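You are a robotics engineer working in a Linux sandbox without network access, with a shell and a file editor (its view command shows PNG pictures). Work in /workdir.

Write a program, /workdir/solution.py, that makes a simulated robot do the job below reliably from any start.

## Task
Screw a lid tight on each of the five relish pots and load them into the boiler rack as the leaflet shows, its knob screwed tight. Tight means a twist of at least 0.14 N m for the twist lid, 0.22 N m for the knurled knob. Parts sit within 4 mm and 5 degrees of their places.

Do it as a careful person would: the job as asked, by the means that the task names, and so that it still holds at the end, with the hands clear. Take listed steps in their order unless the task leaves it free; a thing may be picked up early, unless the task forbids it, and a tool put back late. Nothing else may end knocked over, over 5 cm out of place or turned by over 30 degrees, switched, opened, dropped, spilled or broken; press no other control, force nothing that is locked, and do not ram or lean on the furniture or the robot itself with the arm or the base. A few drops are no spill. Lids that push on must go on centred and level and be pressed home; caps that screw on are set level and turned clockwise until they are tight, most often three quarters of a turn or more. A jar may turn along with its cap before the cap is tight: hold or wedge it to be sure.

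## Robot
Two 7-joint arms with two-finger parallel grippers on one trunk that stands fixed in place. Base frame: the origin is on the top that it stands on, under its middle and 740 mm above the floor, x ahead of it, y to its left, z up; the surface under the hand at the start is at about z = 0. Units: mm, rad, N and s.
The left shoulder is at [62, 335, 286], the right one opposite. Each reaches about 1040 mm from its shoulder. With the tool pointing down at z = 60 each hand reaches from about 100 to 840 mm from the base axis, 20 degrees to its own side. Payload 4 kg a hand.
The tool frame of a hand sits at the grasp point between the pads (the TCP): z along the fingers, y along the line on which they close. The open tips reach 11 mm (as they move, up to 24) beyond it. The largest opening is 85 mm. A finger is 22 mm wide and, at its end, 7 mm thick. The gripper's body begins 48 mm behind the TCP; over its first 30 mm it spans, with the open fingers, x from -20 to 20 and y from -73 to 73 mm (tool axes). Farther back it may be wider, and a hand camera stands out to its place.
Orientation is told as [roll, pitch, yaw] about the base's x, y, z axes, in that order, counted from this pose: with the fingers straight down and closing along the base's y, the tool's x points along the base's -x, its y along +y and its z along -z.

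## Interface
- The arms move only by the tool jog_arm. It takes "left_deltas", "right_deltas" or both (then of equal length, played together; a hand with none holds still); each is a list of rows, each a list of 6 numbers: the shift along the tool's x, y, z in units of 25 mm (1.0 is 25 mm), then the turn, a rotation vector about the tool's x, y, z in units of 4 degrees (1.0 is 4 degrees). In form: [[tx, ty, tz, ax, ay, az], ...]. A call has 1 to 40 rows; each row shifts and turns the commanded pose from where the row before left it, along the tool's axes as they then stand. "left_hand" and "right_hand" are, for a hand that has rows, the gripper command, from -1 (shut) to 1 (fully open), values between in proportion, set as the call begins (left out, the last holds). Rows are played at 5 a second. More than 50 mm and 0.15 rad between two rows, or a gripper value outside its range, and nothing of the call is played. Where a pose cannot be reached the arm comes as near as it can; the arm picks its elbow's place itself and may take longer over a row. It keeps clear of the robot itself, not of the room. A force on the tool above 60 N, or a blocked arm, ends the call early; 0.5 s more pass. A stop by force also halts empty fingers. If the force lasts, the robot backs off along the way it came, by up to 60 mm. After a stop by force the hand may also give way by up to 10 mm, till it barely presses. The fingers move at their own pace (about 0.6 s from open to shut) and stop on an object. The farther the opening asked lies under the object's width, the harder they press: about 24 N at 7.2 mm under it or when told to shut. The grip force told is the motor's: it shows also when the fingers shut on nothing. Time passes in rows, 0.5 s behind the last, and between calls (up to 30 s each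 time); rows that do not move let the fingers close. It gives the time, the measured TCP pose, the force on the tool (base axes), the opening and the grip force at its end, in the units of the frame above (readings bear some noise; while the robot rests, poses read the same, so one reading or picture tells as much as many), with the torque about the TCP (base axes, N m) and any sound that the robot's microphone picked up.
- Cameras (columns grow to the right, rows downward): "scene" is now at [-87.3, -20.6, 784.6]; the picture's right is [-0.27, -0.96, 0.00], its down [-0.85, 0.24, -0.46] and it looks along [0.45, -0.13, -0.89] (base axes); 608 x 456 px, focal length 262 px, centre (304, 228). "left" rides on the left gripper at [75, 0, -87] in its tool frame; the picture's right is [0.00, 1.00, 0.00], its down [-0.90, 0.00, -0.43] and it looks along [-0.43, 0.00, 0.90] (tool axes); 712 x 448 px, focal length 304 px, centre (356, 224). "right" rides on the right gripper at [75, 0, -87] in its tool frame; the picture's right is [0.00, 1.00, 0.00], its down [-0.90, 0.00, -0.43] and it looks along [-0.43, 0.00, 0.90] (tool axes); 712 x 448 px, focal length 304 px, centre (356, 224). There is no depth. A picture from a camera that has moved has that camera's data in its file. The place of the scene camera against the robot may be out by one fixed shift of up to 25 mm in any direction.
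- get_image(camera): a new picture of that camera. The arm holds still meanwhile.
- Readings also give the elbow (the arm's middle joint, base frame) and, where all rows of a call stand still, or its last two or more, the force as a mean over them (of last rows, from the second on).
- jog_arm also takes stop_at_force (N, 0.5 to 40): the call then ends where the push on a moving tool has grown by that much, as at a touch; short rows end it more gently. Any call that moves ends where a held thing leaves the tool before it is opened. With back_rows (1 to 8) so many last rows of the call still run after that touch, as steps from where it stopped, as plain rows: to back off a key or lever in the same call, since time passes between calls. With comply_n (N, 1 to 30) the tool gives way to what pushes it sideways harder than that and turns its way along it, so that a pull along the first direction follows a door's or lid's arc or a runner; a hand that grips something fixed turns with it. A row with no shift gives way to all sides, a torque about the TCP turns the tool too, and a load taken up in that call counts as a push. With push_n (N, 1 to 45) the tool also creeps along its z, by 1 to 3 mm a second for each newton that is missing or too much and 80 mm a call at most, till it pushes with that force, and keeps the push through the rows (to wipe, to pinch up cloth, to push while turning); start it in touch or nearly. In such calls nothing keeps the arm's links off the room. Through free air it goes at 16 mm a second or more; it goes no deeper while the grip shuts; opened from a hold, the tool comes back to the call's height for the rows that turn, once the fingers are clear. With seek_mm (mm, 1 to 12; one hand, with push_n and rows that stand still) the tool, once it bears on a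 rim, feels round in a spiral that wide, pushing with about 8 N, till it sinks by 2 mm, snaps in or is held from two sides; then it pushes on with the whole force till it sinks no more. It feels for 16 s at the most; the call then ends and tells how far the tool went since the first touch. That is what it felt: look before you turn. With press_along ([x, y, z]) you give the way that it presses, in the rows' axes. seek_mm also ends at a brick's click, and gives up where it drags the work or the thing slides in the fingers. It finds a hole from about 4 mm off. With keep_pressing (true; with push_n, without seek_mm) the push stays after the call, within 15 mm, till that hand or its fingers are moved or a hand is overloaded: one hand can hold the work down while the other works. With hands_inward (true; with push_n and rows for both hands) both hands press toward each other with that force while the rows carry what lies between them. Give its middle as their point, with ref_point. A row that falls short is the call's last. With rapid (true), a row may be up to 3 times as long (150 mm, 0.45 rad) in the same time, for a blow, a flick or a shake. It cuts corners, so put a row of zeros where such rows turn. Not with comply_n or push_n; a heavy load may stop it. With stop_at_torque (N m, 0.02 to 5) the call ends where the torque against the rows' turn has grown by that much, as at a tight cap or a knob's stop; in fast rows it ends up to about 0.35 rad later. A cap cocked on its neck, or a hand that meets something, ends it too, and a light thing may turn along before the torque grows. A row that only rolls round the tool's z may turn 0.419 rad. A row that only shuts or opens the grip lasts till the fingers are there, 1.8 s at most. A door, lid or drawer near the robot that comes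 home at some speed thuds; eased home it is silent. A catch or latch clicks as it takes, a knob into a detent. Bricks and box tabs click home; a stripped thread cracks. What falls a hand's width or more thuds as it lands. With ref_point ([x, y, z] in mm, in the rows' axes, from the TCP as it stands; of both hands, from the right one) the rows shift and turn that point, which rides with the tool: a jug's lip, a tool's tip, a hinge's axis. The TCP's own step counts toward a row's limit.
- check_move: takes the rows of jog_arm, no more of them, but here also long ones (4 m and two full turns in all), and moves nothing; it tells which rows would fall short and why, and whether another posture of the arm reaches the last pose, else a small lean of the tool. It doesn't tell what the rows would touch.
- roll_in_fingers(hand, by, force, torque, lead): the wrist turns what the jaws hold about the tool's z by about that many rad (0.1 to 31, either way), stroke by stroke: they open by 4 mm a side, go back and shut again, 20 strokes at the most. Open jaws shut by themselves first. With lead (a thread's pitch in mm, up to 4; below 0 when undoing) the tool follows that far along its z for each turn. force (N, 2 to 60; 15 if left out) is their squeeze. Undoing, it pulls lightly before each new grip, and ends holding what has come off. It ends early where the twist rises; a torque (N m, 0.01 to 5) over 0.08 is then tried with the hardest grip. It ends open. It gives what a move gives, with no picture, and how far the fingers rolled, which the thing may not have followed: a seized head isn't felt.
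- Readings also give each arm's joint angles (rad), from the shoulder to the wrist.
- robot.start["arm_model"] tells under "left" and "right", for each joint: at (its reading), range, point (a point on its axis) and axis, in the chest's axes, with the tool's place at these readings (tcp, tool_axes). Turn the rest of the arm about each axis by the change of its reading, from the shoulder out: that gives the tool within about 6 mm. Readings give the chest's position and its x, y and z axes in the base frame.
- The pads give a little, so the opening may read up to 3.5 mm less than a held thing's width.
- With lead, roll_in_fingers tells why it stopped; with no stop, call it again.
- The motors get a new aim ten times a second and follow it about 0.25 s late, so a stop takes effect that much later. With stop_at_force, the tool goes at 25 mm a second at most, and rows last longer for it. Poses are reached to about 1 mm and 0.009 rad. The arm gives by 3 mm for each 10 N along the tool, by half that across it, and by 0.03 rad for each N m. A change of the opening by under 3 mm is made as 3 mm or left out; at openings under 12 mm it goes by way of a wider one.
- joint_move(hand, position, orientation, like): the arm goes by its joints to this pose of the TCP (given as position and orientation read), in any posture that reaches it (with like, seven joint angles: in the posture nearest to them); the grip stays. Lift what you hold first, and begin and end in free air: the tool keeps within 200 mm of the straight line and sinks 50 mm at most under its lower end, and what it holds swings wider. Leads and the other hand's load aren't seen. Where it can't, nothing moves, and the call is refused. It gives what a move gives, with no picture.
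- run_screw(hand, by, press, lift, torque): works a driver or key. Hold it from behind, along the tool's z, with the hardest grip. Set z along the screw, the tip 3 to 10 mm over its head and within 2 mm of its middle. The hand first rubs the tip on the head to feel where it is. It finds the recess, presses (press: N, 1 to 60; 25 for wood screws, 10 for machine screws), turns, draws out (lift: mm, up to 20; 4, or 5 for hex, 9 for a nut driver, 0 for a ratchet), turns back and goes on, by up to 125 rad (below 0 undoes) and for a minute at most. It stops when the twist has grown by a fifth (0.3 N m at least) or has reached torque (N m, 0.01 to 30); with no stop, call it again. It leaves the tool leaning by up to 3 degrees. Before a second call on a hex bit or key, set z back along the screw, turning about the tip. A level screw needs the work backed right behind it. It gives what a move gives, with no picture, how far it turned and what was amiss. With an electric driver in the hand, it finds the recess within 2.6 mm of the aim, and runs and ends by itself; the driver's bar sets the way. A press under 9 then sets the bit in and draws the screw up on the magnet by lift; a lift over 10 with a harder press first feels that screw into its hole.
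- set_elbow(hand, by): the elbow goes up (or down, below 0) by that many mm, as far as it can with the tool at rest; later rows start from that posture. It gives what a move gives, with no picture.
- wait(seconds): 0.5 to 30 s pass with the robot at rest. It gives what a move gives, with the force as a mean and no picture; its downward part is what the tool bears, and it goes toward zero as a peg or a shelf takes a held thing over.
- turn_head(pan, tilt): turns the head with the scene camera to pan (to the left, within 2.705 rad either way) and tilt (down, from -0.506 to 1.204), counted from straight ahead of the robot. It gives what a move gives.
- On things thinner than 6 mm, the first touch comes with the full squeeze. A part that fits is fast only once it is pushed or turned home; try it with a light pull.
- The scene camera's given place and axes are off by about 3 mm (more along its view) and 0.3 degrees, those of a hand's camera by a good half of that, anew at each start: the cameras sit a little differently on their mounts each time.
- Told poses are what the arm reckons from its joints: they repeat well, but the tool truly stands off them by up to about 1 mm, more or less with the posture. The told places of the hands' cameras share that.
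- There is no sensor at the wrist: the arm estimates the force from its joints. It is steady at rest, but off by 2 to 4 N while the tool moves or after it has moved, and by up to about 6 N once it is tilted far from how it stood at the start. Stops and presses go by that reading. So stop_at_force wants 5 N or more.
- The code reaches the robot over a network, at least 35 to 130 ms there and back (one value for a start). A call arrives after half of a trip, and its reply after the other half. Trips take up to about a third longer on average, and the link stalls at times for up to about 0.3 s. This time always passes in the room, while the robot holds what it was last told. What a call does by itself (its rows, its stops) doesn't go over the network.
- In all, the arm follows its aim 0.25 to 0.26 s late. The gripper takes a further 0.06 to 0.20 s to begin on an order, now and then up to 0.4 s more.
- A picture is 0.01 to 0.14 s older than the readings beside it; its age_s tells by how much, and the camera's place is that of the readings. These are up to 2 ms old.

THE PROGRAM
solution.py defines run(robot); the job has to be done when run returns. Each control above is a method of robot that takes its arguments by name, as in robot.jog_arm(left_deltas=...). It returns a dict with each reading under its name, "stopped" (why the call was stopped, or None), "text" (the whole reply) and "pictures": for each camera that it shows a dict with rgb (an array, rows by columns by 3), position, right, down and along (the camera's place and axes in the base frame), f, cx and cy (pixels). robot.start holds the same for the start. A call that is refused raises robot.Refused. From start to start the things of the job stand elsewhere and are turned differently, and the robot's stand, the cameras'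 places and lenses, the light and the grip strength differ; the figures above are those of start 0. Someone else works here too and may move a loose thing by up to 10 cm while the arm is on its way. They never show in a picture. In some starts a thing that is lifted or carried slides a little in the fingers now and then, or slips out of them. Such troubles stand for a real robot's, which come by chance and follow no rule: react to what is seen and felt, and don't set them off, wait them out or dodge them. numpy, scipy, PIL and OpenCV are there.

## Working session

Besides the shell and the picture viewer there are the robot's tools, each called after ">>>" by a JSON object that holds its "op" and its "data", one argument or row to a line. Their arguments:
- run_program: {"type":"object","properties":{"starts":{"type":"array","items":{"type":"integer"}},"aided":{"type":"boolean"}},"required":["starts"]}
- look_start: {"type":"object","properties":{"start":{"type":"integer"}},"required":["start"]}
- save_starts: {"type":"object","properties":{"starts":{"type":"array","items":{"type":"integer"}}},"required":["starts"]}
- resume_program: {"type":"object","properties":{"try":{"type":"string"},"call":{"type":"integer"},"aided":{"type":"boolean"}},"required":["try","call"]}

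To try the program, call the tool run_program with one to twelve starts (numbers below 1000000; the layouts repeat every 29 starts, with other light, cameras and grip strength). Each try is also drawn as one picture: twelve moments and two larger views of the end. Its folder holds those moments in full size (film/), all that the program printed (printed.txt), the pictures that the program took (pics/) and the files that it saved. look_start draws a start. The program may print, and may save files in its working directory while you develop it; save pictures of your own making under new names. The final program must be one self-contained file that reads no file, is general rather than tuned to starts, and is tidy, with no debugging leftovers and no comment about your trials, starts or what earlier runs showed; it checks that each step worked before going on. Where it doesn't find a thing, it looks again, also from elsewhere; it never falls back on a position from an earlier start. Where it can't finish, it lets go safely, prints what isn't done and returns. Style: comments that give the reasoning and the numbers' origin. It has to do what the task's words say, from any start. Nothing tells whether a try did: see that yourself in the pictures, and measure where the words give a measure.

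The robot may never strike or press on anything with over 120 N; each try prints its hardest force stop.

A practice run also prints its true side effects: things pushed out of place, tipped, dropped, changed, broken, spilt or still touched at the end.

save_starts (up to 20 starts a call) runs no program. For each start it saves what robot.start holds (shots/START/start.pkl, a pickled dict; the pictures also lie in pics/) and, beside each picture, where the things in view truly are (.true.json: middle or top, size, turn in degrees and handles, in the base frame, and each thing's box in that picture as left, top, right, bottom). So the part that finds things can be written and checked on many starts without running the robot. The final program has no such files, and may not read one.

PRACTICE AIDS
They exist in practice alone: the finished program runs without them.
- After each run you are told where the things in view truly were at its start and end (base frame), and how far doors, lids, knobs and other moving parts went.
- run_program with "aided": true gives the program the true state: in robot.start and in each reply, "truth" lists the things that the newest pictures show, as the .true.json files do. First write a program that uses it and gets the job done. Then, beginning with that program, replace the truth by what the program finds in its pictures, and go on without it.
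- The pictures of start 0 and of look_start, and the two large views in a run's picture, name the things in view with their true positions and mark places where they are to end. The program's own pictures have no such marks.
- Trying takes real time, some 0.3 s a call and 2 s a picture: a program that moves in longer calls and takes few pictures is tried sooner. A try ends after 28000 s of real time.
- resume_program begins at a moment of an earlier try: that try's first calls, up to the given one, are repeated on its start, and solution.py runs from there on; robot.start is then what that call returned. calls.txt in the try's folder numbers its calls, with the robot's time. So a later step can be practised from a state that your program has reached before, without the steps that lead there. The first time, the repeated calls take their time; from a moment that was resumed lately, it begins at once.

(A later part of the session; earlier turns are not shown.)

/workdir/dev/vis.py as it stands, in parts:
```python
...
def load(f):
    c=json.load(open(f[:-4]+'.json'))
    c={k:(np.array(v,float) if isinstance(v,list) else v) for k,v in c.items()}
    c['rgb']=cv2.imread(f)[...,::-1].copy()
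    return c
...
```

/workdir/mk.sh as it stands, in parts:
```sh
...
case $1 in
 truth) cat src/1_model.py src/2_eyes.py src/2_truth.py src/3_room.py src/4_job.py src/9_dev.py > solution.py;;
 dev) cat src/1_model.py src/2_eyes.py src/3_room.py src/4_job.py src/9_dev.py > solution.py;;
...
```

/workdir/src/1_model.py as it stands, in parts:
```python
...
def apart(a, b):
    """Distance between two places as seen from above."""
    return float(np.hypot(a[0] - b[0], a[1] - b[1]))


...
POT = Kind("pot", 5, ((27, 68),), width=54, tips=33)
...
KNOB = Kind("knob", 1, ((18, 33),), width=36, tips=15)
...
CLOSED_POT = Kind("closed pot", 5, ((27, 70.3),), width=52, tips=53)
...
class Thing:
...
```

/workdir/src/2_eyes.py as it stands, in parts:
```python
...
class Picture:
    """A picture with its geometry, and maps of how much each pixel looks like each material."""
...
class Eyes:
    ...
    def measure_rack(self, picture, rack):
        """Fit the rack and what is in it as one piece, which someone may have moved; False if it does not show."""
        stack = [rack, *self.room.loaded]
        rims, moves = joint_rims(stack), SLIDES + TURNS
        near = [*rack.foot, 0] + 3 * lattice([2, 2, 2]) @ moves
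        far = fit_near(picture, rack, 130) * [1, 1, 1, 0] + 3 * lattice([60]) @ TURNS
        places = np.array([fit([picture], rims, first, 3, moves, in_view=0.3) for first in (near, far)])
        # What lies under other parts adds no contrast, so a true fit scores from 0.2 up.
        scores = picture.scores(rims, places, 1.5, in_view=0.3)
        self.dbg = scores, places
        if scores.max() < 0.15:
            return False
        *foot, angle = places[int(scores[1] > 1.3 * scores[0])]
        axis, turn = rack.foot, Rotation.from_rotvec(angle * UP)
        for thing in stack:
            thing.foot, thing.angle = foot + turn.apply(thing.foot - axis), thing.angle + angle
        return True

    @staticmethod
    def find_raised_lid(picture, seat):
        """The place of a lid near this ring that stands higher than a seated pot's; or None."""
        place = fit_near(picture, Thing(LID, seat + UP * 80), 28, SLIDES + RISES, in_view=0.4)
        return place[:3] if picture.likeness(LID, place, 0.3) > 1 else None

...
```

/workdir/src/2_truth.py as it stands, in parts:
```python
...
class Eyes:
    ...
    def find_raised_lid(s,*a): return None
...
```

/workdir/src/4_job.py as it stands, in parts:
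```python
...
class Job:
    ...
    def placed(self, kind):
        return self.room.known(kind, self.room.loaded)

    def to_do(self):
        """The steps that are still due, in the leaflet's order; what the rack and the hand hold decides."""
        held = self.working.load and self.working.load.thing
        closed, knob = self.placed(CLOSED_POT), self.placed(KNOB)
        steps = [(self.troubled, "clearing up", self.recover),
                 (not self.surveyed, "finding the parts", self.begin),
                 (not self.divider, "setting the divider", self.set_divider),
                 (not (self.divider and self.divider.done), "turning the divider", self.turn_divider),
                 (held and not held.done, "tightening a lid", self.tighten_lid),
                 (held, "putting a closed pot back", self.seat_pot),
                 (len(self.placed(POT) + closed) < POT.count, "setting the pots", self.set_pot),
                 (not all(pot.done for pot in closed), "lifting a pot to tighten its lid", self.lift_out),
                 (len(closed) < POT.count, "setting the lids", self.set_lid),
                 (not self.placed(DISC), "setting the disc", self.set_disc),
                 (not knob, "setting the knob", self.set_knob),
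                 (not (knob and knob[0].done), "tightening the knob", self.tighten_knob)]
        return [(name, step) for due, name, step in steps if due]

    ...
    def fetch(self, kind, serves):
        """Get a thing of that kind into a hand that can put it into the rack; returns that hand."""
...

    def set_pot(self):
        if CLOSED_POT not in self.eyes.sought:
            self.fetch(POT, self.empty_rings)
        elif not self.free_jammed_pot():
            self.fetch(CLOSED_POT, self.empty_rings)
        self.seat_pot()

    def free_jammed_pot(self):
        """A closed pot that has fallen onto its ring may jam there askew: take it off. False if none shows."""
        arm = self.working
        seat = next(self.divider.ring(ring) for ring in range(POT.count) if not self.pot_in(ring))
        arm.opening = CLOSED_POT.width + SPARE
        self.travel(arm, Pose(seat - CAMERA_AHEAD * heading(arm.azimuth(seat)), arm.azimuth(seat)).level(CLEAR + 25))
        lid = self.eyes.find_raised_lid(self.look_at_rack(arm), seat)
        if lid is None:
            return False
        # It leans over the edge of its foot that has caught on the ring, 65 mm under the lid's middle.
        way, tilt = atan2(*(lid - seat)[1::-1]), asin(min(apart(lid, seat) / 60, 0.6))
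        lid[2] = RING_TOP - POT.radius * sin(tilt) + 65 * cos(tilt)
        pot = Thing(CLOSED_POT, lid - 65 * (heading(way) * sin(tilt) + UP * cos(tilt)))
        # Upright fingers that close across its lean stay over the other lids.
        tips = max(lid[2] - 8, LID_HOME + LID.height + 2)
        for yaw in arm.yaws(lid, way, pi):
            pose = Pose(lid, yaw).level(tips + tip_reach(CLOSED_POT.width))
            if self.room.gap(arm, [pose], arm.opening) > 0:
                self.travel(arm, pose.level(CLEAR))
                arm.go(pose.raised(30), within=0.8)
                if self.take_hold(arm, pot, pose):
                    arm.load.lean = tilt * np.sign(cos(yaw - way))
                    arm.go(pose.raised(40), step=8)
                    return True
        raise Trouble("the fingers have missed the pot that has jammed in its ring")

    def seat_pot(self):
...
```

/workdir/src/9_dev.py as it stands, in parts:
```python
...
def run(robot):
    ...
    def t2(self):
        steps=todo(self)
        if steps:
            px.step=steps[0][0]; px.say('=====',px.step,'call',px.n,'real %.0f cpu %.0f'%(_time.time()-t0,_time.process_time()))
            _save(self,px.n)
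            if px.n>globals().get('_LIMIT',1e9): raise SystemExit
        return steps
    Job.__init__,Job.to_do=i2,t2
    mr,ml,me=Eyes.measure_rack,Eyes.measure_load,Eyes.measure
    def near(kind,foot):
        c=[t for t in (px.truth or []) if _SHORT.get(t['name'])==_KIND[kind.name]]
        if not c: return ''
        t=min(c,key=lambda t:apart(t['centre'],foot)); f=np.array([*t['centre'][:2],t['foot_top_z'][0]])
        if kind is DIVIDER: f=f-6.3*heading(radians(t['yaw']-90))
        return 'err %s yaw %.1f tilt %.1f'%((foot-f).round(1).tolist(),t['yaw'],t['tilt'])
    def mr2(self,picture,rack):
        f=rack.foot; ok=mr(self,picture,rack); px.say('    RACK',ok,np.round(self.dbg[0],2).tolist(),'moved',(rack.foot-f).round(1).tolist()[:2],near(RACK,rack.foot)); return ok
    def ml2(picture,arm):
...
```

```bash
cd /workdir && ls runs/025_start27 && cat runs/025_start27/printed.txt && cut -c1-230 runs/025_start27/log.txt | head -90
```

```text
calls.txt
film
film.png
log.txt
pics
pics.jsonl
printed.txt
solution.py
states.jsonl
===== clearing up call 0 real 0 cpu 2
1 713.0 l  recover/grip dz0 a0 {'left_hand': -0.81} [314.6, -53.1, 215.2] F [0.5, -0.5, 2.6] Tz 0.12 w 7.9 0.1 q [0.8, 0.5, -0.2, 1.6, 0.1, 1.1, -0.3]   
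2 714.6 l  recover/grip dz0 a0 {'left_hand': 1.0} [314.6, -53.0, 215.1] F [0.7, -0.5, 2.5] Tz 0.12 w 85.1 0.1 q [0.8, 0.5, -0.2, 1.6, 0.1, 1.1, -0.3]   
3 PIC left recover/look
5 717.2 l  recover/take_stock/travel/take_way dz15 a13  [275.3, -17.0, 200.1] F [-0.8, -1.6, 2.1] Tz 0.01 w 85.1 0.0 q [0.8, 0.4, -0.3, 1.8, 0.1, 1.0, -0.1]   
6 PIC left recover/take_stock/look_at_rack/look
    RACK True [0.46, 0.46] moved [-0.2, 0.2] err [-1.0, -0.9, 0.0] yaw -97.0 tilt 0.0
    MEAS pot False like 0.00 moved [0.0, 0.0] err [-0.5, -0.7, -0.0] yaw -107.0 tilt 0.0
    MEAS pot False like 0.00 moved [0.0, 0.0] err [-1.4, 0.1, -0.0] yaw -67.0 tilt 0.0
    MEAS pot False like 0.00 moved [0.0, 0.0] err [-0.7, -1.1, -0.0] yaw 8.0 tilt 0.0
    MEAS pot False like 0.19 moved [0.0, 0.0] err [3.1, 10.0, -2.0] yaw -156.0 tilt 26.0
    MEAS closed pot False like 0.08 moved [0.0, 0.0] err [3.1, 10.0, -2.0] yaw -156.0 tilt 26.0
    MEAS closed pot False like 0.00 moved [0.0, 0.0] err [-0.4, -0.8, -0.0] yaw 115.0 tilt 0.0
    MEAS disc False like -0.00 moved [0.0, 0.0] err [-189.0, -408.9, 75.0] yaw 25.0 tilt 0.0
===== setting the pots call 6 real 8 cpu 2
8 719.8 l  ot/free_jammed_pot/travel/take_way dz-10 a-2 {'left_hand': 0.6} [273.5, 6.6, 210.0] F [0.8, -2.0, -0.6] Tz 0.05 w 68.4 0.1 q [0.8, 0.3, -0.3, 1.8, 0.1, 1.0, -0.1]   
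9 PIC left set_pot/free_jammed_pot/look_at_rack/look
    RACK True [0.47, 0.47] moved [0.0, -0.2] err [-1.0, -1.1, 0.0] yaw -97.0 tilt 0.0
11 723.3 l  ot/free_jammed_pot/travel/take_way dz25 a49  [308.6, -79.1, 185.0] F [-1.3, 0.7, 2.7] Tz -0.18 w 68.4 0.1 q [0.7, 0.6, -0.5, 1.6, 0.3, 1.1, 0.6]   
12 724.8 l  set_pot/free_jammed_pot/go dz58 a0  [308.6, -80.0, 127.2] F [0.3, -1.4, 3.6] Tz 0.16 w 68.4 0.0 q [0.8, 0.6, -0.4, 1.6, 0.3, 0.9, 0.6]   P(312,-66,6 y-156 t26) L(308,-79,60 y-139 t26)
13 727.2 l  pot/free_jammed_pot/take_hold/feel dz30 a-0 {'stop_at_force': 7} [308.0, -80.2, 97.0] F [0.8, -1.0, 3.5] Tz 0.09 w 68.4 0.1 q [0.8, 0.7, -0.4, 1.7, 0.3, 0.8, 0.5]   P(312,-66,6 y-156 t26) L(308,-79,60 y-139 t26)
14 729.1 l  pot/free_jammed_pot/take_hold/grip dz0 a0 {'left_hand': -1.0} [308.1, -80.1, 97.4] F [0.3, -0.2, 2.5] Tz 0.11 w 51.9 41.2 q [0.8, 0.7, -0.4, 1.7, 0.3, 0.8, 0.5]   P(312,-66,6 y-156 t26) L(309,-79,60 y-140 t26)
15 731.2 l  set_pot/free_jammed_pot/go dz-40 a-0  [308.4, -79.6, 136.3] F [0.6, -0.3, -2.2] Tz -0.06 w 51.9 41.9 q [0.8, 0.6, -0.4, 1.6, 0.3, 0.9, 0.5]   P(313,-65,45 y-156 t26) L(309,-78,99 y-139 t26)
17 735.9 l  pot/seat_pot/bring/travel/take_way dz-82 a-60  [268.6, -10.3, 209.5] F [0.6, -0.3, -0.8] Tz -0.04 w 51.9 41.5 q [1.1, 0.1, -0.1, 2.2, 0.4, 0.5, -0.7]   
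18 PIC left set_pot/seat_pot/bring/look_at_rack/look
    LOAD closed pot True slid [0.0, 0.0, 0.0] err [1.1, -1.2, 1.5] yaw -92.0 tilt 2.0
    RACK True [0.55, 0.56] moved [0.4, -0.4] err [-0.6, -1.5, 0.0] yaw -97.0 tilt 0.0
19 738.2 l  set_pot/seat_pot/insert/go dz106 a1  [310.7, -52.3, 119.9] F [-0.3, 1.9, -1.6] Tz -0.02 w 51.9 41.5 q [1.2, 0.4, 0.1, 2.2, 0.5, 0.1, -0.7]   P(314,-56,38 y-92 t2) L(315,-56,98 y-76 t2)
20 743.0 l  set_pot/seat_pot/insert/feel dz35 a0 {'stop_at_force': 7} [310.5, -52.3, 85.1] F [-0.9, -1.5, 0.0] Tz 0.18 w 51.9 41.6 q [1.2, 0.5, 0.2, 2.2, 0.5, 0.0, -0.7] STOP stopped in row 20 (left hand): the force on the tool ch
21 744.4 l  set_pot/seat_pot/leave/let_go/grip dz0 a0 {'left_hand': 0.41} [310.8, -52.5, 85.1] F [-0.5, -0.9, 1.8] Tz 0.19 w 60.7 0.1 q [1.2, 0.5, 0.2, 2.2, 0.5, 0.0, -0.7]   P(314,-55,4 y-93 t0) L(314,-55,63 y-76 t0)
22 746.2 l  set_pot/seat_pot/leave/go dz-91 a0  [310.9, -53.5, 185.2] F [0.9, -1.0, 2.0] Tz -0.09 w 60.7 0.0 q [1.0, 0.3, -0.0, 2.1, 0.4, 0.4, -0.6]   
23 PIC left set_pot/seat_pot/leave/look_at_rack/look
    RACK True [0.49, 0.49] moved [-1.5, 0.2] err [-2.1, -1.3, 0.0] yaw -97.0 tilt 0.0
    MEAS closed pot True like 3.31 moved [-0.4, 0.5] err [-0.8, -1.2, -0.0] yaw -93.0 tilt 0.0
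===== lifting a pot to tighten its lid call 23 real 56 cpu 4
25 749.2 l  lift_out/travel/take_way dz-3 a-0  [313.8, -57.2, 190.5] F [-0.9, -0.4, 0.5] Tz 0.07 w 60.7 0.0 q [0.9, 0.5, -0.2, 1.6, 0.1, 1.0, -0.3]   
26 PIC left lift_out/look_at_rack/look
    RACK True [0.47, 0.47] moved [0.8, 0.4] err [-1.4, -0.9, 0.0] yaw -97.0 tilt 0.0
    MEAS closed pot True like 3.29 moved [-1.8, 0.1] err [-1.1, -1.0, -0.0] yaw -93.0 tilt 0.0
27 751.4 l  lift_out/go dz89 a-0  [313.0, -56.9, 100.7] F [-0.5, 0.0, 1.1] Tz 0.16 w 60.7 0.0 q [0.9, 0.6, -0.2, 1.7, 0.1, 0.8, -0.3]   P(314,-55,4 y-93 t0) L(314,-55,63 y-76 t0)
28 752.6 l  lift_out/go dz-0 a-0  [313.3, -55.6, 101.2] F [-0.5, 0.5, 0.9] Tz 0.18 w 60.7 0.2 q [0.9, 0.6, -0.2, 1.7, 0.1, 0.8, -0.3]   P(314,-55,4 y-93 t0) L(314,-55,63 y-76 t0)
29 754.6 l  lift_out/take_hold/feel dz24 a-0 {'stop_at_force': 7} [313.3, -56.0, 77.7] F [0.3, -1.2, 1.5] Tz 0.4 w 60.7 0.1 q [0.9, 0.7, -0.2, 1.8, 0.1, 0.7, -0.3]   P(314,-55,4 y-93 t0) L(314,-55,63 y-76 t0)
30 756.1 l  lift_out/take_hold/grip dz0 a0 {'left_hand': -1.0} [313.7, -55.6, 77.8] F [1.0, -1.4, 1.3] Tz 0.39 w 51.7 41.5 q [0.9, 0.7, -0.2, 1.8, 0.1, 0.7, -0.3]   P(314,-55,4 y-93 t0) L(314,-55,63 y-76 t0)
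31 758.1 l  lift_out/go dz-40 a-0  [312.6, -56.4, 117.7] F [1.8, 1.4, -0.2] Tz -0.08 w 51.7 41.7 q [0.9, 0.6, -0.2, 1.7, 0.1, 0.8, -0.3]   P(312,-56,44 y-93 t0) L(312,-56,103 y-76 t0)
32 760.0 l  lift_out/go dz-98 a-0  [313.3, -56.1, 215.5] F [-0.3, -0.5, -1.3] Tz 0.04 w 51.7 41.8 q [0.9, 0.5, -0.2, 1.6, 0.1, 1.1, -0.3]   
===== tightening a lid call 32 real 78 cpu 4
34 766.1 l  tighten_lid/travel/take_way dz-18 a-137  [372.1, 256.5, 233.4] F [0.9, -1.9, -0.4] Tz 0.0 other [-0.6, -1.6, 0.7] 0.32 w 51.7 41.5 q [0.6, 0.1, 0.4, 2.0, -0.1, 1.0, -1.8]   P(372,256,160 y44 t0) L(372,256,219 y61 t0)
35 PIC left tighten_lid/look
    LOAD closed pot True slid [0.0, 0.0, 0.0] err [0.3, 0.0, -0.4] yaw 44.0 tilt 0.0
36 767.5 l  tighten_lid/go dz-0 a-0  [371.9, 257.3, 233.7] F [0.6, -1.5, -0.5] Tz 0.01 other [-0.6, -1.6, 0.7] 0.32 w 51.7 41.2 q [0.6, 0.1, 0.4, 2.0, -0.1, 1.0, -1.8]   P(372,257,160 y44 t0) L(372,257,219 y61 t0)
38 774.5 r  tighten_lid/take_way dz198 a-58 {'right_hand': 1.0} [328.5, 176.9, 190.4] F [-5.1, -1.9, -0.3] Tz -0.5 other [0.4, -1.4, -0.4] 0.01 w 84.7 0.0 q [1.2, 1.0, 0.1, 2.4, -0.0, -1.8, -0.1]   
39 777.1 r  tighten_lid/go dz85 a0  [369.3, 252.4, 182.4] F [-6.4, -0.8, 0.9] Tz -0.71 other [0.5, -1.4, -0.4] 0.01 w 84.7 0.0 q [1.2, 1.0, 0.2, 2.2, -0.0, -1.5, -0.1]   P(372,257,160 y44 t0) L(372,257,219 y60 t0)
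40 779.0 r  tighten_lid/twist_lid/grip dz0 a0 {'right_hand': -1.0} [369.9, 251.8, 182.6] F [-4.0, -2.1, 2.0] Tz -0.83 other [-0.5, 1.5, 0.3] 0.06 w 53.7 41.7 q [1.2, 1.0, 0.2, 2.2, -0.0, -1.5, -0.1]   P(372,257,160 y44 t0) L(372,2
41 780.5 l  tighten_lid/twist_lid/spin dz0 a12  [371.8, 257.7, 233.6] F [-0.7, 2.1, -1.7] Tz 0.15 other [-4.4, -3.3, 0.7] -0.79 w 51.7 40.8 q [0.6, 0.1, 0.4, 2.0, -0.0, 1.0, -1.6]   P(372,257,160 y44 t0) L(372,257,219 y49 t0)
42 781.3 l  tighten_lid/twist_lid/spin dz0 a3  [371.9, 257.4, 233.7] F [-1.7, 1.8, -2.1] Tz 0.14 other [-4.8, -3.3, 2.8] -0.92 w 51.7 41.4 q [0.5, 0.1, 0.4, 2.0, -0.0, 1.0, -1.5]   P(372,257,160 y44 t0) L(372,257,219 y46 t0)
43 782.2 l  tighten_lid/twist_lid/spin dz0 a3  [371.8, 257.7, 233.7] F [-1.4, 1.9, -2.5] Tz 0.2 other [-5.0, -3.1, 3.1] -0.93 w 51.7 41.0 q [0.5, 0.1, 0.4, 2.0, -0.0, 1.0, -1.5]   P(372,258,160 y44 t0) L(372,257,219 y43 t0)
44 783.0 l  tighten_lid/twist_lid/spin dz0 a3  [371.9, 257.5, 233.7] F [-2.0, 1.5, -3.0] Tz 0.73 other [-5.9, -3.3, 2.5] -1.42 w 51.7 41.7 q [0.5, 0.1, 0.3, 2.0, -0.0, 1.0, -1.4]   P(372,257,160 y43 t0) L(372,257,219 y41 t0)
45 784.4 r  tighten_lid/grip dz0 a0 {'right_hand': 1.0} [368.3, 252.5, 182.6] F [-5.2, -0.2, 2.1] Tz -0.65 other [-0.7, -0.1, 0.5] -0.05 w 85.1 0.1 q [1.2, 1.0, 0.2, 2.2, -0.0, -1.5, -0.1]   P(372,257,160 y42 t0) L(372,257,219 y40
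46 786.1 r  tighten_lid/go dz-85 a-0  [329.2, 177.9, 189.9] F [-5.6, -0.5, 0.5] Tz -0.59 other [-0.8, -0.3, 0.6] -0.04 w 85.1 0.1 q [1.2, 1.0, 0.2, 2.4, -0.0, -1.7, -0.1]   
48 792.6 r  tighten_lid/park/take_way dz-232 a58  [406.1, -489.8, 400.6] F [-1.8, -0.3, 1.0] Tz 0.19 other [-0.8, -0.3, 0.4] -0.04 w 85.1 0.0 q [0.3, 0.2, 1.0, 1.4, -0.2, 1.6, 0.2]   
===== putting a closed pot back call 48 real 149 cpu 5
50 798.1 l  seat_pot/bring/travel/take_way dz24 a116  [311.8, -56.4, 210.8] F [0.7, -0.4, -1.6] Tz -0.07 w 51.7 42.2 q [0.9, 0.5, -0.2, 1.6, 0.1, 1.1, -0.3]   
51 PIC left seat_pot/bring/look_at_rack/look
    LOAD closed pot True slid [0.0, 0.0, 0.0] err [0.8, -0.7, -0.0] yaw -74.0 tilt 0.0
    RACK True [0.54, 0.54] moved [0.9, -0.4] err [-0.4, -1.3, 0.0] yaw -97.0 tilt 0.0
52 800.4 l  seat_pot/insert/go dz97 a0  [315.0, -56.9, 113.6] F [0.2, -1.5, 0.2] Tz 0.21 w 51.7 41.7 q [0.9, 0.6, -0.2, 1.7, 0.1, 0.8, -0.3]   P(315,-56,40 y-74 t0) L(315,-56,99 y-76 t0)
53 805.1 l  seat_pot/insert/feel dz39 a0 {'stop_at_force': 7} [315.6, -56.5, 77.3] F [-0.5, -0.9, 3.3] Tz 0.05 w 51.7 41.2 q [0.9, 0.7, -0.1, 1.8, 0.1, 0.7, -0.3]   P(315,-56,4 y-74 t0) L(315,-56,63 y-76 t0)
54 806.8 l  seat_pot/leave/let_go/grip dz0 a0 {'left_hand': 0.41} [315.4, -56.4, 77.4] F [-0.7, -2.1, 1.3] Tz 0.03 w 60.5 0.1 q [0.9, 0.7, -0.1, 1.8, 0.1, 0.7, -0.3]   P(315,-56,4 y-74 t0) L(315,-56,63 y-76 t0)
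55 808.6 l  seat_pot/leave/go dz-108 a0  [315.4, -56.5, 183.6] F [0.9, -1.2, 1.4] Tz -0.02 w 60.5 0.0 q [0.9, 0.5, -0.2, 1.6, 0.1, 1.0, -0.3]   
56 PIC left seat_pot/leave/look_at_rack/look
    RACK True [0.51, 0.51] moved [-0.6, -0.2] err [-1.0, -1.5, 0.0] yaw -97.0 tilt 0.0
    MEAS closed pot True like 3.28 moved [0.0, -0.2] err [0.0, -0.9, -0.0] yaw -74.0 tilt 0.0
===== setting the lids call 56 real 189 cpu 6
58 813.3 l  set_lid/fetch/pick/travel/take_way dz30 a31 {'left_hand': 1.0} [225.4, -339.3, 152.8] F [-0.5, 0.0, 0.5] Tz 0.15 w 85.1 0.1 q [1.3, 1.1, -0.2, 0.5, 0.2, 1.5, -0.1]   
59 PIC left set_lid/fetch/pick/look
    MEAS lid True like 3.33 moved [-1.0, -0.8] err [0.1, -1.1, 0.0] yaw 179.0 tilt 0.0
60 815.4 l  set_lid/fetch/pick/go dz108 a-0 {'left_hand': 0.6} [224.4, -339.6, 43.8] F [0.0, -0.4, 0.7] Tz 0.01 w 68.4 0.0 q [1.3, 1.2, -0.2, 0.7, 0.2, 1.3, -0.1]   L(225,-339,0 y179 t0)
61 816.7 l  set_lid/fetch/pick/go dz-0 a-0  [224.4, -339.7, 44.2] F [0.0, -0.5, 0.5] Tz 0.02 w 68.4 0.0 q [1.3, 1.2, -0.2, 0.7, 0.2, 1.3, -0.1]   L(225,-339,0 y179 t0)
62 817.9 l  set_lid/fetch/pick/go dz-0 a-0  [225.6, -339.7, 45.3] F [0.4, -0.8, 0.4] Tz -0.12 w 68.4 0.1 q [1.3, 1.2, -0.2, 0.7, 0.2, 1.3, -0.1]   L(225,-339,0 y179 t0)
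63 PIC left set_lid/fetch/pick/look
    MEAS lid True like 3.33 moved [0.0, -0.2] err [0.1, -1.4, 0.0] yaw 179.0 tilt 0.0
64 820.2 l  set_lid/fetch/pick/take_hold/feel dz21 a-0 {'stop_at_force': 7} [225.5, -339.9, 23.5] F [1.2, -0.3, 4.6] Tz 0.11 w 68.4 0.0 q [1.3, 1.2, -0.2, 0.7, 0.2, 1.2, -0.1]   L(225,-339,0 y179 t0)
65 822.0 l  set_lid/fetch/pick/take_hold/grip dz0 a0 {'left_hand': -1.0} [225.4, -340.0, 23.7] F [0.1, -1.0, 3.8] Tz 0.0 w 51.9 41.3 q [1.3, 1.2, -0.2, 0.7, 0.2, 1.2, -0.1]   L(225,-339,0 y179 t0)
66 823.6 l  set_lid/fetch/pick/go dz-15 a0  [225.2, -339.7, 38.0] F [0.1, 0.3, -0.4] Tz -0.01 w 51.9 41.7 q [1.3, 1.2, -0.2, 0.7, 0.2, 1.3, -0.1]   L(225,-339,14 y179 t0)
68 829.1 l  set_lid/bring/travel/take_way dz-166 a-94  [323.3, 8.2, 205.5] F [-1.2, 1.1, 2.6] Tz 0.07 w 51.9 41.6 q [1.0, 0.4, 0.1, 1.8, -0.0, 1.0, -1.1]   
69 PIC left set_lid/bring/look_at_rack/look
    LOAD lid True slid [0.0, 0.0, 0.0] err [0.5, 0.3, -0.2] yaw -88.0 tilt 0.0
    RACK True [0.5, 0.5] moved [0.2, -0.4] err [-0.8, -1.8, 0.0] yaw -97.0 tilt 0.0
    MEAS pot True like 1.20 moved [-0.4, 0.4] err [-0.5, -1.5, -0.0] yaw 115.0 tilt 0.0
70 831.5 l  set_lid/insert/go dz102 a-0  [323.5, 8.7, 103.1] F [-0.7, -1.1, 3.4] Tz 0.04 w 51.9 41.9 q [1.0, 0.5, 0.1, 1.9, -0.1, 0.7, -1.1]   P(325,10,4 y115 t0) L(323,9,79 y-88 t0)
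```

View /workdir/runs/025_start27/film.png

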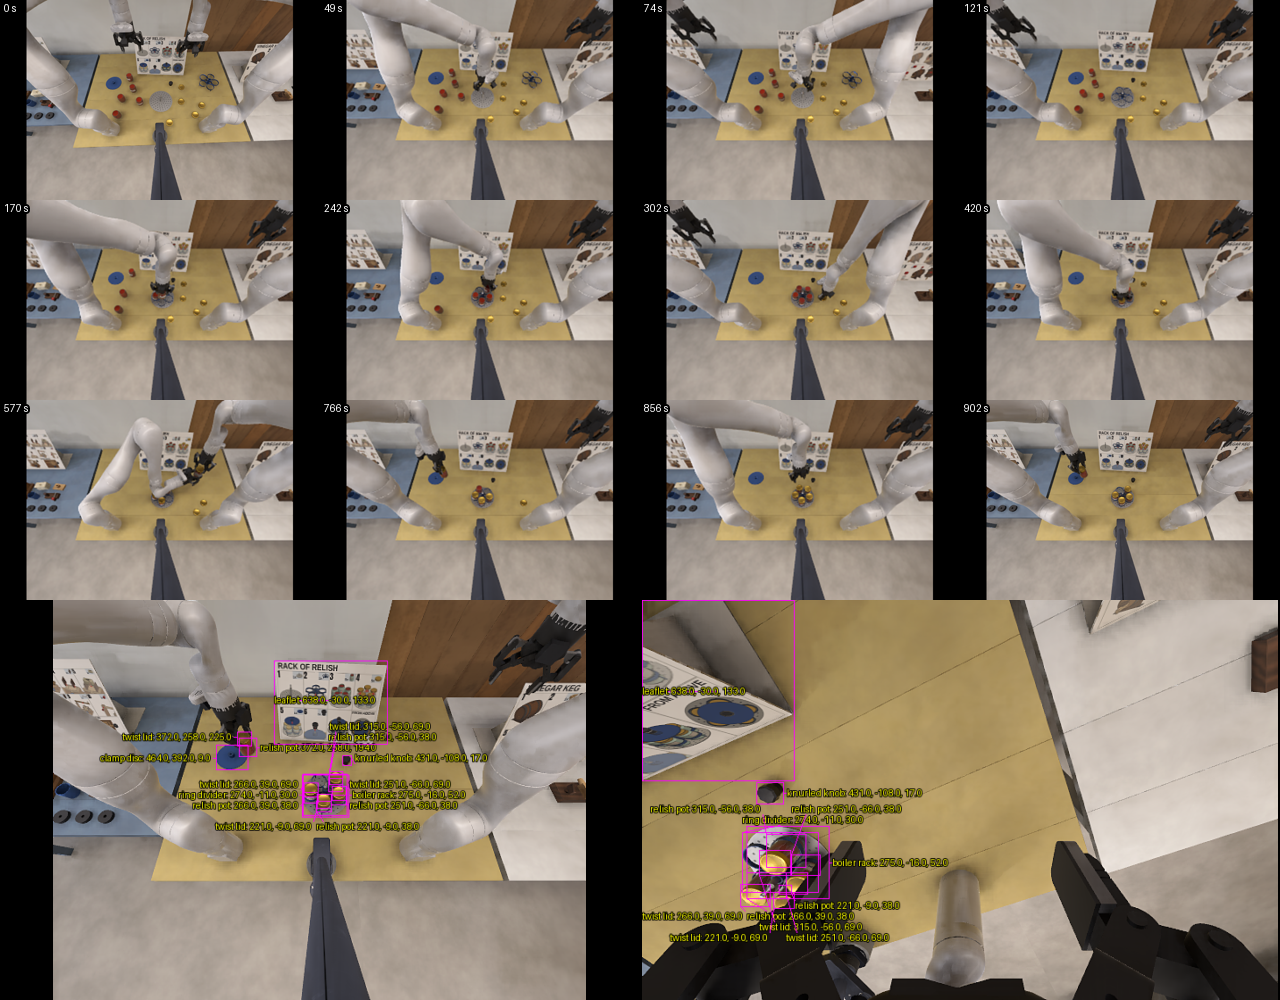

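```bash
cd /workdir && ls runs | tr '\n' ' ' ; echo; grep -H ">>>" runs/*/log.txt | grep -v "The rack is loaded" | cut -c1-170 | awk -F: '{c[$1]++; if (c[$1]<=3) print}' | tail -50
```

```text
002_start1 004_start0 005_start0 006_start27 007_start27 008_start27 009_start27 010_start27 011_start0 011_start1 011_start10 011_start11 011_start2 011_start3 011_start4 011_start5 011_start6 011_start7 011_start8 011_start9 012_start27 013_start27 014_start27 015_start27 016_start27 017_start15 018_start10 018_start11 018_start15 018_start27 019_start15 020_start11 021_start0 021_start16 021_start2 021_start20 021_start23 021_start27 021_start5 021_start8 022_start30 022_start32 022_start33 022_start35 022_start36 022_start38 022_start41 022_start42 022_start43 022_start46 022_start47 022_start48 023_start50 023_start51 023_start53 023_start54 023_start55 023_start57 024_start0 024_start10 024_start11 024_start16 024_start2 024_start27 025_start27 
runs/020_start11/log.txt:>>> 7 7 {0: Thing(kind=Kind(name='lid', count=5, solids=((26.5, 11),), width=52, tips=3.5), foot=array([247., -45.,  63.]), angle=-0.610865238198
runs/020_start11/log.txt:>>> LOAD pot [0.2 0.9 0.4] tilt 0 ang 9.0
runs/020_start11/log.txt:>>> TWIST -0.22
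runs/021_start0/log.txt:>>> table (np.float64(-50.0), np.float64(-800.0)) (np.float64(850.0), np.float64(430.0)) Leaflet(front=array([ 463.52589804, -172.96526753,    0. 
runs/021_start0/log.txt:>>> LOAD divider [ 0.  -0.5 -0.4] tilt 0 ang -0.0
runs/021_start0/log.txt:>>> LOAD pot [-0.2  0.2 -0.1] tilt 0 ang 0.0
runs/021_start16/log.txt:>>> table (np.float64(-140.0), np.float64(-400.0)) (np.float64(1100.0), np.float64(490.0)) Leaflet(front=array([471.6330487 , 191.36530898,   0. 
runs/021_start16/log.txt:>>> LOAD divider [1.4 0.8 0.2] tilt 0 ang -0.2
runs/021_start16/log.txt:>>> LOAD pot [-0.1 -0.1 -0. ] tilt 0 ang 1.0
runs/021_start2/log.txt:>>> table (np.float64(-70.0), np.float64(-480.0)) (np.float64(1170.0), np.float64(410.0)) Leaflet(front=array([ 461.67543102, -170.01462126,    0.
runs/021_start2/log.txt:>>> LOAD divider [-0.8  1.4  0.3] tilt 0 ang -1.0
runs/021_start2/log.txt:>>> LOAD pot [ 0.1 -0.7 -0.2] tilt 0 ang 0.1
runs/021_start20/log.txt:>>> table (np.float64(-130.0), np.float64(-440.0)) (np.float64(1100.0), np.float64(450.0)) Leaflet(front=array([ 466.9757482 , -118.13156466,    
runs/021_start20/log.txt:>>> LOAD divider [ 0.5 -0.4  0.4] tilt 0 ang -0.0
runs/021_start20/log.txt:>>> LOAD pot [ 0.2 -0.2 -0.1] tilt 0 ang -0.6
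runs/021_start23/log.txt:>>> table (np.float64(-80.0), np.float64(-480.0)) (np.float64(1170.0), np.float64(410.0)) Leaflet(front=array([ 516.30054303, -189.71556944,    0
runs/021_start23/log.txt:>>> LOAD divider [-0.4  0.7 -0.7] tilt 0 ang 10.9
runs/021_start23/log.txt:>>> LOAD pot [ 0.3 -0.7 -0.3] tilt 0 ang -0.1
runs/021_start27/log.txt:>>> table (np.float64(-40.0), np.float64(-640.0)) (np.float64(840.0), np.float64(590.0)) Leaflet(front=array([542.23385118, -23.30337852,   0.   
runs/021_start27/log.txt:>>> LOAD divider [ 0.3 -0.5 -1. ] tilt 0 ang -3.0
runs/021_start27/log.txt:>>> LOAD pot [-0.1  0.3 -0. ] tilt 0 ang 0.2
runs/021_start5/log.txt:>>> table (np.float64(-100.0), np.float64(-650.0)) (np.float64(790.0), np.float64(580.0)) Leaflet(front=array([463.13156466, -52.0242518 ,   0.   
runs/021_start5/log.txt:>>> LOAD divider [-0.6  0.6 -0.3] tilt 0 ang -0.0
runs/021_start5/log.txt:>>> LOAD pot [-0.7 -0.1 -0.1] tilt 0 ang -0.8
runs/021_start8/log.txt:>>> table (np.float64(-50.0), np.float64(-630.0)) (np.float64(850.0), np.float64(610.0)) Leaflet(front=array([537.05848061,  19.35035168,   0.    
runs/021_start8/log.txt:>>> LOAD divider [ 1.2 -0.1 -0.6] tilt 0 ang 0.0
runs/021_start8/log.txt:>>> LOAD pot [-0.4  0.6 -0.8] tilt 0 ang -0.7
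runs/022_start30/log.txt:>>> table (np.float64(-50.0), np.float64(-530.0)) (np.float64(840.0), np.float64(690.0)) Leaflet(front=array([540.27112068, 141.84662833,   0.   
runs/022_start32/log.txt:>>> table (np.float64(-130.0), np.float64(-410.0)) (np.float64(1100.0), np.float64(480.0)) Leaflet(front=array([445.32456898, 170.01462126,   0. 
runs/022_start33/log.txt:>>> table (np.float64(-140.0), np.float64(-410.0)) (np.float64(1120.0), np.float64(490.0)) Leaflet(front=array([437.84662833, 162.27112068,   0. 
runs/022_start35/log.txt:>>> table (np.float64(-70.0), np.float64(-390.0)) (np.float64(1170.0), np.float64(500.0)) Leaflet(front=array([632.69662148, -65.23385118,   0.  
runs/022_start36/log.txt:>>> table (np.float64(-40.0), np.float64(-750.0)) (np.float64(860.0), np.float64(490.0)) Leaflet(front=array([ 509.9342654 , -112.36061769,    0.
runs/022_start38/log.txt:>>> table (np.float64(-280.0), np.float64(-480.0)) (np.float64(950.0), np.float64(410.0)) Leaflet(front=array([ 431., -158.,    0.]), back=array(
runs/022_start41/log.txt:>>> table (np.float64(-50.0), np.float64(-730.0)) (np.float64(840.0), np.float64(490.0)) Leaflet(front=array([519.23385118, -65.69662148,   0.   
runs/022_start42/log.txt:>>> table (np.float64(-50.0), np.float64(-640.0)) (np.float64(850.0), np.float64(590.0)) Leaflet(front=array([516.05848061, -60.35035168,   0.   
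runs/022_start43/log.txt:>>> table (np.float64(-180.0), np.float64(-470.0)) (np.float64(1050.0), np.float64(400.0)) Leaflet(front=array([ 460.3669513 , -177.36530898,    
runs/022_start46/log.txt:>>> table (np.float64(-50.0), np.float64(-540.0)) (np.float64(850.0), np.float64(690.0)) Leaflet(front=array([534.13156466, 116.0242518 ,   0.   
runs/022_start47/log.txt:>>> table (np.float64(-40.0), np.float64(-720.0)) (np.float64(850.0), np.float64(500.0)) Leaflet(front=array([ 531.05848061, -173.64964832,    0.
runs/022_start48/log.txt:>>> table (np.float64(-50.0), np.float64(-730.0)) (np.float64(840.0), np.float64(490.0)) Leaflet(front=array([ 535.09783033, -162.95952232,    0.
runs/023_start50/log.txt:>>> table (np.float64(-130.0), np.float64(-400.0)) (np.float64(1110.0), np.float64(490.0)) Leaflet(front=array([546., 166.,   0.]), back=array([6
runs/023_start51/log.txt:>>> table (np.float64(-50.0), np.float64(-420.0)) (np.float64(840.0), np.float64(800.0)) Leaflet(front=array([524.52589804, 229.96526753,   0.   
runs/023_start53/log.txt:>>> table (np.float64(-130.0), np.float64(-410.0)) (np.float64(1120.0), np.float64(490.0)) Leaflet(front=array([442.32456898, 191.01462126,   0. 
runs/023_start54/log.txt:>>> table (np.float64(-130.0), np.float64(-400.0)) (np.float64(1100.0), np.float64(490.0)) Leaflet(front=array([503.67543102, 177.01462126,   0. 
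runs/023_start55/log.txt:>>> table (np.float64(-40.0), np.float64(-430.0)) (np.float64(860.0), np.float64(790.0)) Leaflet(front=array([534.01462126, 173.67543102,   0.   
runs/023_start57/log.txt:>>> table (np.float64(-90.0), np.float64(-450.0)) (np.float64(1150.0), np.float64(440.0)) Leaflet(front=array([467.96526753, 109.52589804,   0.  
runs/024_start0/log.txt:>>> putting a closed pot back: the closed pot does not show in its place
runs/024_start11/log.txt:>>> setting the pots: the left arm stopped in row 5 (left hand): the held thing left the tool; the commanded pose is now the measured one
runs/024_start27/log.txt:>>> lifting a pot to tighten its lid: the left arm stopped in row 6 (left hand): the held thing left the tool; the commanded pose is now the meas
runs/024_start27/log.txt:>>> setting the pots: could not get hold of a closed pot
runs/024_start27/log.txt:>>> setting the pots: could not get hold of a closed pot
```

```bash
cd /workdir && grep -n -B14 ">>>" runs/024_start11/log.txt | cut -c1-210 | head -24; grep -n -B9 -m1 ">>>" runs/024_start27/log.txt | cut -c1-210; sed -n 355,368p runs/024_start27/calls.txt | cut -c1-260
```

```text
247-    MEAS pot True like 1.02 moved [-1.0, 0.1] err [-1.6, -0.6, 0.0] yaw 18.0 tilt 0.0
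248-===== setting the pots call 295 real 837 cpu 41
249-297 520.0 r  ot/fetch/pick/travel/park/take_way dz-216 a-10  [404.6, -489.4, 400.7] F [0.6, 0.9, -1.0] Tz 0.04 w 62.2 0.0 q [-0.2, 0.2, 0.2, 1.4, -0.0, 1.6, 0.0]   
250-299 524.2 l  set_pot/fetch/pick/travel/take_way dz217 a66  [252.8, 161.8, 180.9] F [0.3, -1.3, -0.7] Tz -0.18 w 85.1 0.0 q [0.8, 0.1, 0.1, 2.3, 0.0, 0.8, 0.0]   
251-300 PIC left set_pot/fetch/pick/look
252-    MEAS pot True like 1.56 moved [0.2, 2.2] err [0.8, 1.2, 0.0] yaw 7.0 tilt 0.0
253-301 526.2 l  set_pot/fetch/pick/go dz79 a0 {'left_hand': 0.65} [254.3, 162.9, 102.6] F [-0.2, -0.6, -0.4] Tz 0.11 w 70.3 0.1 q [0.8, 0.3, 0.1, 2.4, -0.1, 0.5, 0.1]   P(253,162,0 y7 t0)
254-302 527.4 l  set_pot/fetch/pick/go dz0 a0  [254.2, 162.9, 101.8] F [0.1, -0.9, -0.1] Tz 0.18 w 70.3 0.0 q [0.8, 0.3, 0.1, 2.4, -0.1, 0.5, 0.1]   P(253,162,0 y7 t0)
255-303 PIC left set_pot/fetch/pick/look
256-    MEAS pot True like 1.86 moved [0.2, -0.1] err [1.0, 1.1, 0.0] yaw 7.0 tilt 0.0
257-304 530.9 l  set_pot/fetch/pick/take_hold/feel dz49 a0 {'stop_at_force': 7} [254.1, 162.9, 53.0] F [-0.5, -0.1, -0.4] Tz 0.14 w 70.3 0.1 q [0.7, 0.4, 0.1, 2.5, -0.1, 0.3, 0.1]   P(253,162,0 y7 t0)
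258-305 532.4 l  set_pot/fetch/pick/take_hold/grip dz0 a0 {'left_hand': -1.0} [254.0, 162.7, 53.3] F [-0.5, -0.3, -0.1] Tz 0.05 w 54.0 19.8 q [0.7, 0.4, 0.1, 2.5, -0.1, 0.3, 0.1]   P(254,163,0 y7 t0)
259-306 534.0 l  set_pot/fetch/pick/go dz-15 a0  [254.2, 163.3, 68.3] F [-0.3, -0.5, -3.8] Tz 0.02 w 54.0 19.8 q [0.8, 0.4, 0.1, 2.4, -0.1, 0.3, 0.1]   P(254,163,15 y7 t0)
260-308 536.1 l  pot/seat_pot/bring/travel/take_way dz-122 a102  [253.8, 163.9, 175.4] F [0.2, -0.7, -1.6] Tz 0.03 w 0.0 15.9 q [0.8, 0.1, 0.1, 2.3, -0.0, 0.8, 0.0] STOP stopped in row 5 (left hand): the held t
261:>>> setting the pots: the left arm stopped in row 5 (left hand): the held thing left the tool; the commanded pose is now the measured one
--
794-775 1428.8 r  tighten_knob/spin dz0 a-225  [265.9, -97.4, 131.7] F [-0.7, 1.5, 0.3] Tz 0.09 w 48.5 0.0 q [-0.1, 0.9, -1.5, 2.2, 1.0, 1.2, 0.8]   R(265,-97,0 y-89 t0) V(262,-92,4 y-161 t0) D(265,-97,75 y-153
795-776 1431.8 r set_e tighten_knob/lift_elbow dz0 a0 {'by': 300} [265.0, -97.7, 132.2] F [1.2, 0.5, 1.0] Tz 0.04 w 48.5 0.0 q [0.5, 0.3, -0.4, 2.2, 0.2, 0.7, 1.7]  ['right hand out of reach, approached as far 
796-777 1433.2 r  tighten_knob/go dz1 a0  [265.0, -97.6, 131.2] F [-0.2, 1.7, 0.9] Tz 0.04 w 48.5 0.1 q [0.5, 0.3, -0.4, 2.2, 0.2, 0.7, 1.7]   R(265,-97,0 y-89 t0) V(262,-92,4 y-161 t0) D(265,-97,75 y-153 t0) K
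797-778 1434.6 r  tighten_knob/grip dz0 a0 {'right_hand': -1.0} [265.0, -97.7, 131.2] F [0.2, 1.6, 0.7] Tz 0.01 w 35.9 19.5 q [0.5, 0.3, -0.4, 2.2, 0.2, 0.7, 1.7]   R(265,-97,0 y-89 t0) V(262,-92,4 y-161 t0) D(
798-779 1435.8 r  tighten_knob/spin dz0 a225 {'stop_at_torque': 0.3} [264.8, -97.6, 130.9] F [-0.8, 0.7, -0.3] Tz -0.14 w 35.5 18.9 q [0.5, 0.3, -0.4, 2.2, 0.2, 0.7, 1.5] STOP stopped in row 3 (right hand): the
799-780 1437.2 r  tighten_knob/spin dz0 a5  [264.9, -97.7, 130.9] F [0.6, -0.4, 0.3] Tz 0.31 w 35.1 18.5 q [0.5, 0.3, -0.4, 2.2, 0.2, 0.7, 1.5]   R(265,-97,0 y-89 t0) V(262,-92,4 y-161 t0) D(265,-97,75 y-153 t0
800-781 1438.5 r  tighten_knob/grip dz0 a0 {'right_hand': 0.13} [264.9, -97.7, 130.9] F [0.0, 0.4, 0.1] Tz -0.02 w 48.1 0.0 q [0.5, 0.3, -0.4, 2.2, 0.2, 0.7, 1.5]   R(265,-97,0 y-89 t0) V(262,-92,4 y-161 t0) D(
801-782 1439.9 r  tighten_knob/go dz-0 a-0  [264.9, -97.7, 130.9] F [0.0, 0.4, 0.1] Tz -0.02 w 48.1 0.0 q [0.5, 0.3, -0.4, 2.2, 0.2, 0.7, 1.5]   R(265,-97,0 y-89 t0) V(262,-92,4 y-161 t0) D(265,-97,75 y-153 t0)
418-360 702.0 l  lift_out/travel/take_way dz-5 a-90  [315.8, -57.9, 189.6] F [1.8, 1.2, 0.1] Tz 0.1 w 60.7 0.1 q [0.8, 0.5, -0.2, 1.6, 0.1, 1.0, -0.3]   
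419-361 PIC left lift_out/look_at_rack/look
420-    RACK True [0.41, 0.41] moved [-0.4, 0.6] err [-0.8, -1.1, 0.0] yaw -97.0 tilt 0.0
421-    MEAS closed pot True like 2.97 moved [-1.1, 3.0] err [-0.5, -1.0, -0.0] yaw -162.0 tilt 0.0
422-362 704.1 l  lift_out/go dz88 a-0  [314.1, -53.7, 101.1] F [0.8, -1.6, 2.2] Tz -0.04 w 60.7 0.1 q [0.9, 0.6, -0.2, 1.7, 0.1, 0.8, -0.3]   P(315,-53,4 y-162 t0) L(315,-53,63 y-146 t0)
423-363 706.1 l  lift_out/take_hold/feel dz24 a0 {'stop_at_force': 7} [314.5, -53.9, 76.5] F [0.9, -0.6, 2.9] Tz 0.06 w 60.7 0.0 q [0.9, 0.7, -0.2, 1.8, 0.2, 0.7, -0.3]   P(315,-53,4 y-162 t0) L(315,-53,63 y-14
424-364 707.9 l  lift_out/take_hold/grip dz0 a0 {'left_hand': -1.0} [314.7, -54.0, 77.0] F [0.4, -0.5, 2.4] Tz 0.09 w 51.7 41.9 q [0.9, 0.7, -0.2, 1.8, 0.2, 0.7, -0.3]   P(314,-53,4 y-162 t1) L(314,-54,63 y-145
425-365 710.1 l  lift_out/go dz-40 a0  [314.4, -53.6, 117.5] F [0.7, -0.9, -1.6] Tz -0.01 w 51.7 41.5 q [0.9, 0.6, -0.2, 1.7, 0.1, 0.8, -0.3]   P(314,-53,44 y-162 t1) L(314,-53,104 y-145 t1)
426-366 711.7 l  lift_out/go dz-98 a-0  [314.6, -52.8, 215.2] F [0.6, -0.2, 2.5] Tz 0.13 w 0.0 33.6 q [0.8, 0.5, -0.2, 1.6, 0.1, 1.1, -0.3] STOP stopped in row 6 (left hand): the held thing left the tool; the c
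427:>>> lifting a pot to tighten its lid: the left arm stopped in row 6 (left hand): the held thing left the tool; the commanded pose is now the measured one
355 693.5 s jog_arm
356 694.3 s jog_arm
357 695.6 s jog_arm
358 697.4 s jog_arm
359 697.8 s check_move
360 702.0 s jog_arm
361 702.1 s get_image
362 704.1 s jog_arm
363 706.1 s jog_arm
364 707.9 s jog_arm
365 710.1 s jog_arm
366 711.7 s jog_arm
367 713.0 s jog_arm
368 714.6 s jog_arm
```

```bash
cd /workdir && python - <<'E'
import re
p='src/2_eyes.py'; s=open(p).read()
s=s.replace("        self.dbg = scores, places\n","")
s=s.replace('''    def find_raised_lid(picture, seat):
        """The place of a lid near this ring that stands higher than a seated pot's; or None."""
''','''    def find_lid_over(picture, seat):
        """The place of a lid over this ring or leaning out of it, at whatever height; or None."""
''')
open(p,'w').write(s)
p='src/4_job.py'; s=open(p).read()
s=s.replace("find_raised_lid","find_lid_over")
s=s.replace('''                 (held and not held.done, "tightening a lid", self.tighten_lid),
                 (held, "putting a closed pot back", self.seat_pot),
                 (len(self.placed(POT) + closed) < POT.count, "setting the pots", self.set_pot),
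''','''                 (load and load.thing.kind is CLOSED_POT and not (load.thing.done or load.lean),
                  "tightening a lid", self.tighten_lid),
                 (load, "seating a pot", self.seat_pot),
                 (len(self.placed(POT) + closed) < POT.count, "fetching the pots", self.fetch_pot),
''')
s=s.replace('''        held = self.working.load and self.working.load.thing
        closed, knob = self.placed(CLOSED_POT), self.placed(KNOB)
''','''        load, closed, knob = self.working.load, self.placed(CLOSED_POT), self.placed(KNOB)
''')
s=s.replace('''    def set_pot(self):
        if CLOSED_POT not in self.eyes.sought:
            self.fetch(POT, self.empty_rings)
        elif not self.free_jammed_pot():
            self.fetch(CLOSED_POT, self.empty_rings)
        self.seat_pot()
''','''    def fetch_pot(self):
        if CLOSED_POT not in self.eyes.sought:
            self.fetch(POT, self.empty_rings)
        elif not self.free_jammed_pot():
            self.fetch(CLOSED_POT, self.empty_rings)
''')
s=s.replace('''        if lid is None:
            return False
''','''        if lid is None:
            return False
        if apart(lid, seat) < 5:
            self.room.loaded.append(Thing(CLOSED_POT, seat))   # it has gone down after all
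            return True
''')
open(p,'w').write(s)
p='src/9_dev.py'; s=open(p).read()
s=s.replace("np.round(self.dbg[0],2).tolist()","np.round(px.sc,2).tolist()")
s=s.replace("    mr,ml,me=Eyes","    sc=Picture.scores\n    def sc2(*a,**k):\n        px.sc=sc(*a,**k); return px.sc\n    Picture.scores=sc2\n    mr,ml,me=Eyes")
open(p,'w').write(s)
E
grep -n "sought" src/4_job.py src/2_eyes.py; awk 'length>120{print FILENAME": "FNR": "length}' src/[1-4]_[a-s]*.py; cat dev/pm.sh; cat src/2_truth.py | head -60
```

```text
src/4_job.py:443:        if CLOSED_POT not in self.eyes.sought:
src/4_job.py:484:        self.eyes.sought = KINDS
src/4_job.py:678:            self.eyes.sought = (RACK, DISC, DIVIDER, POT, CLOSED_POT, LID, KNOB)
src/4_job.py:706:            self.eyes.sought = KINDS
src/2_eyes.py:281:        self.sought = KINDS
src/2_eyes.py:372:        seen = sightings(picture, room.table, [kind for kind in self.sought if kind is not RACK or not room.loaded])
src/2_eyes.py: 43: 126
src/2_eyes.py: 374: 121
src/2_eyes.py: 378: 123
src/4_job.py: 367: 121
#!/bin/bash
cd /workdir
export OMP_NUM_THREADS=1 OPENBLAS_NUM_THREADS=1
(timeout 560 python dev/mock.py "$1" "$2" "range(0,29,2)" > /tmp/m0 2>&1 &
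timeout 560 python dev/mock.py "$1" "$2" "range(1,29,2)" > /tmp/m1 2>&1; wait)
cat /tmp/m0 /tmp/m1 | sort -n | cut -c1-330

NAMES={'boiler rack':RACK,'ring divider':DIVIDER,'relish pot':POT,'twist lid':LID,'clamp disc':DISC,'knurled knob':KNOB}
def true_things(truth):
    out=[]
    for t in truth:
        if t['name'] in NAMES:
            k=NAMES[t['name']]; foot=np.array([*t['centre'][:2],t['foot_top_z'][0]],float); a=radians(t['yaw'])
            if k is DIVIDER: a-=pi/2; foot-=6.3*heading(a)
            if t.get('closed'): k=CLOSED_POT
            out.append(Thing(k,foot,a)); out[-1].tilt=t['tilt']
    return out
class Pic:
    def __init__(s,truth): s.things=true_things(truth)
    def without(s,h): return s
    def near(s,kind,foot,d):
        k=[t for t in s.things if t.kind is kind and np.linalg.norm(t.foot-foot)<d]
        return min(k,key=lambda t:np.linalg.norm(t.foot-foot)) if k else None
class Eyes:
    def __init__(s,link,room): s.link,s.room,s.sought,s.refuted=link,room,KINDS,[]
    def find_raised_lid(s,*a): return None
    def from_head(s,pan):
        s.link.call('turn_head',pan=pan,tilt=1.15); return Pic(s.link.call('get_image',camera='scene')['truth'])
    def from_hand(s,arm): return Pic(s.link.call('get_image',camera=arm.name)['truth'])
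    def update(s,pic):
        seen=[t for t in pic.things if t.foot[2]<2 and t.kind in s.sought]
        s.room.loose=[o for o in s.room.loose if o.kind is RACK or any(t.kind is o.kind and apart(t.foot,o.foot)<o.kind.radius for t in seen)]
        for t in seen:
            k=[o for o in s.room.known(t.kind) if apart(o.foot,t.foot)<o.kind.radius or t.kind is RACK]
            if not k: s.room.loose.append(t)
            elif t.kind is not RACK or not s.room.loaded: k[0].foot,k[0].angle=t.foot,t.angle
    def measure(s,pic,thing,reach=8.):
        t=pic.near(thing.kind,thing.foot,reach+4)
        if t: thing.foot,thing.angle=t.foot,t.angle
        return bool(t)
    def confirm(s,pic,thing): return pic.near(thing.kind,thing.foot,3) is not None
    def calibrate(s,*a): pass
    def measure_holes(s,pic,rack): rack.angle=pic.near(RACK,rack.foot,30).angle
    def measure_load(s,pic,arm):
        t=pic.near(arm.load.thing.kind,arm.load_foot(),15)
        if not t: return False
        arm.load.offset=arm.axes.T@(t.foot-arm.at)*[1,0,1]; arm.load.angle=t.angle-arm.pose.yaw
        return True
    def measure_rack(s,pic,rack):
        t=pic.near(RACK,rack.foot,130)
        if not t: return False
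        d=t.foot-rack.foot
        for o in [rack,*s.room.loaded]:
            o.foot=o.foot+d
            if o.kind is DIVIDER and (v:=pic.near(DIVIDER,o.foot,5)): o.angle+=wrap(v.angle-o.angle,FIFTH)
        return True
```

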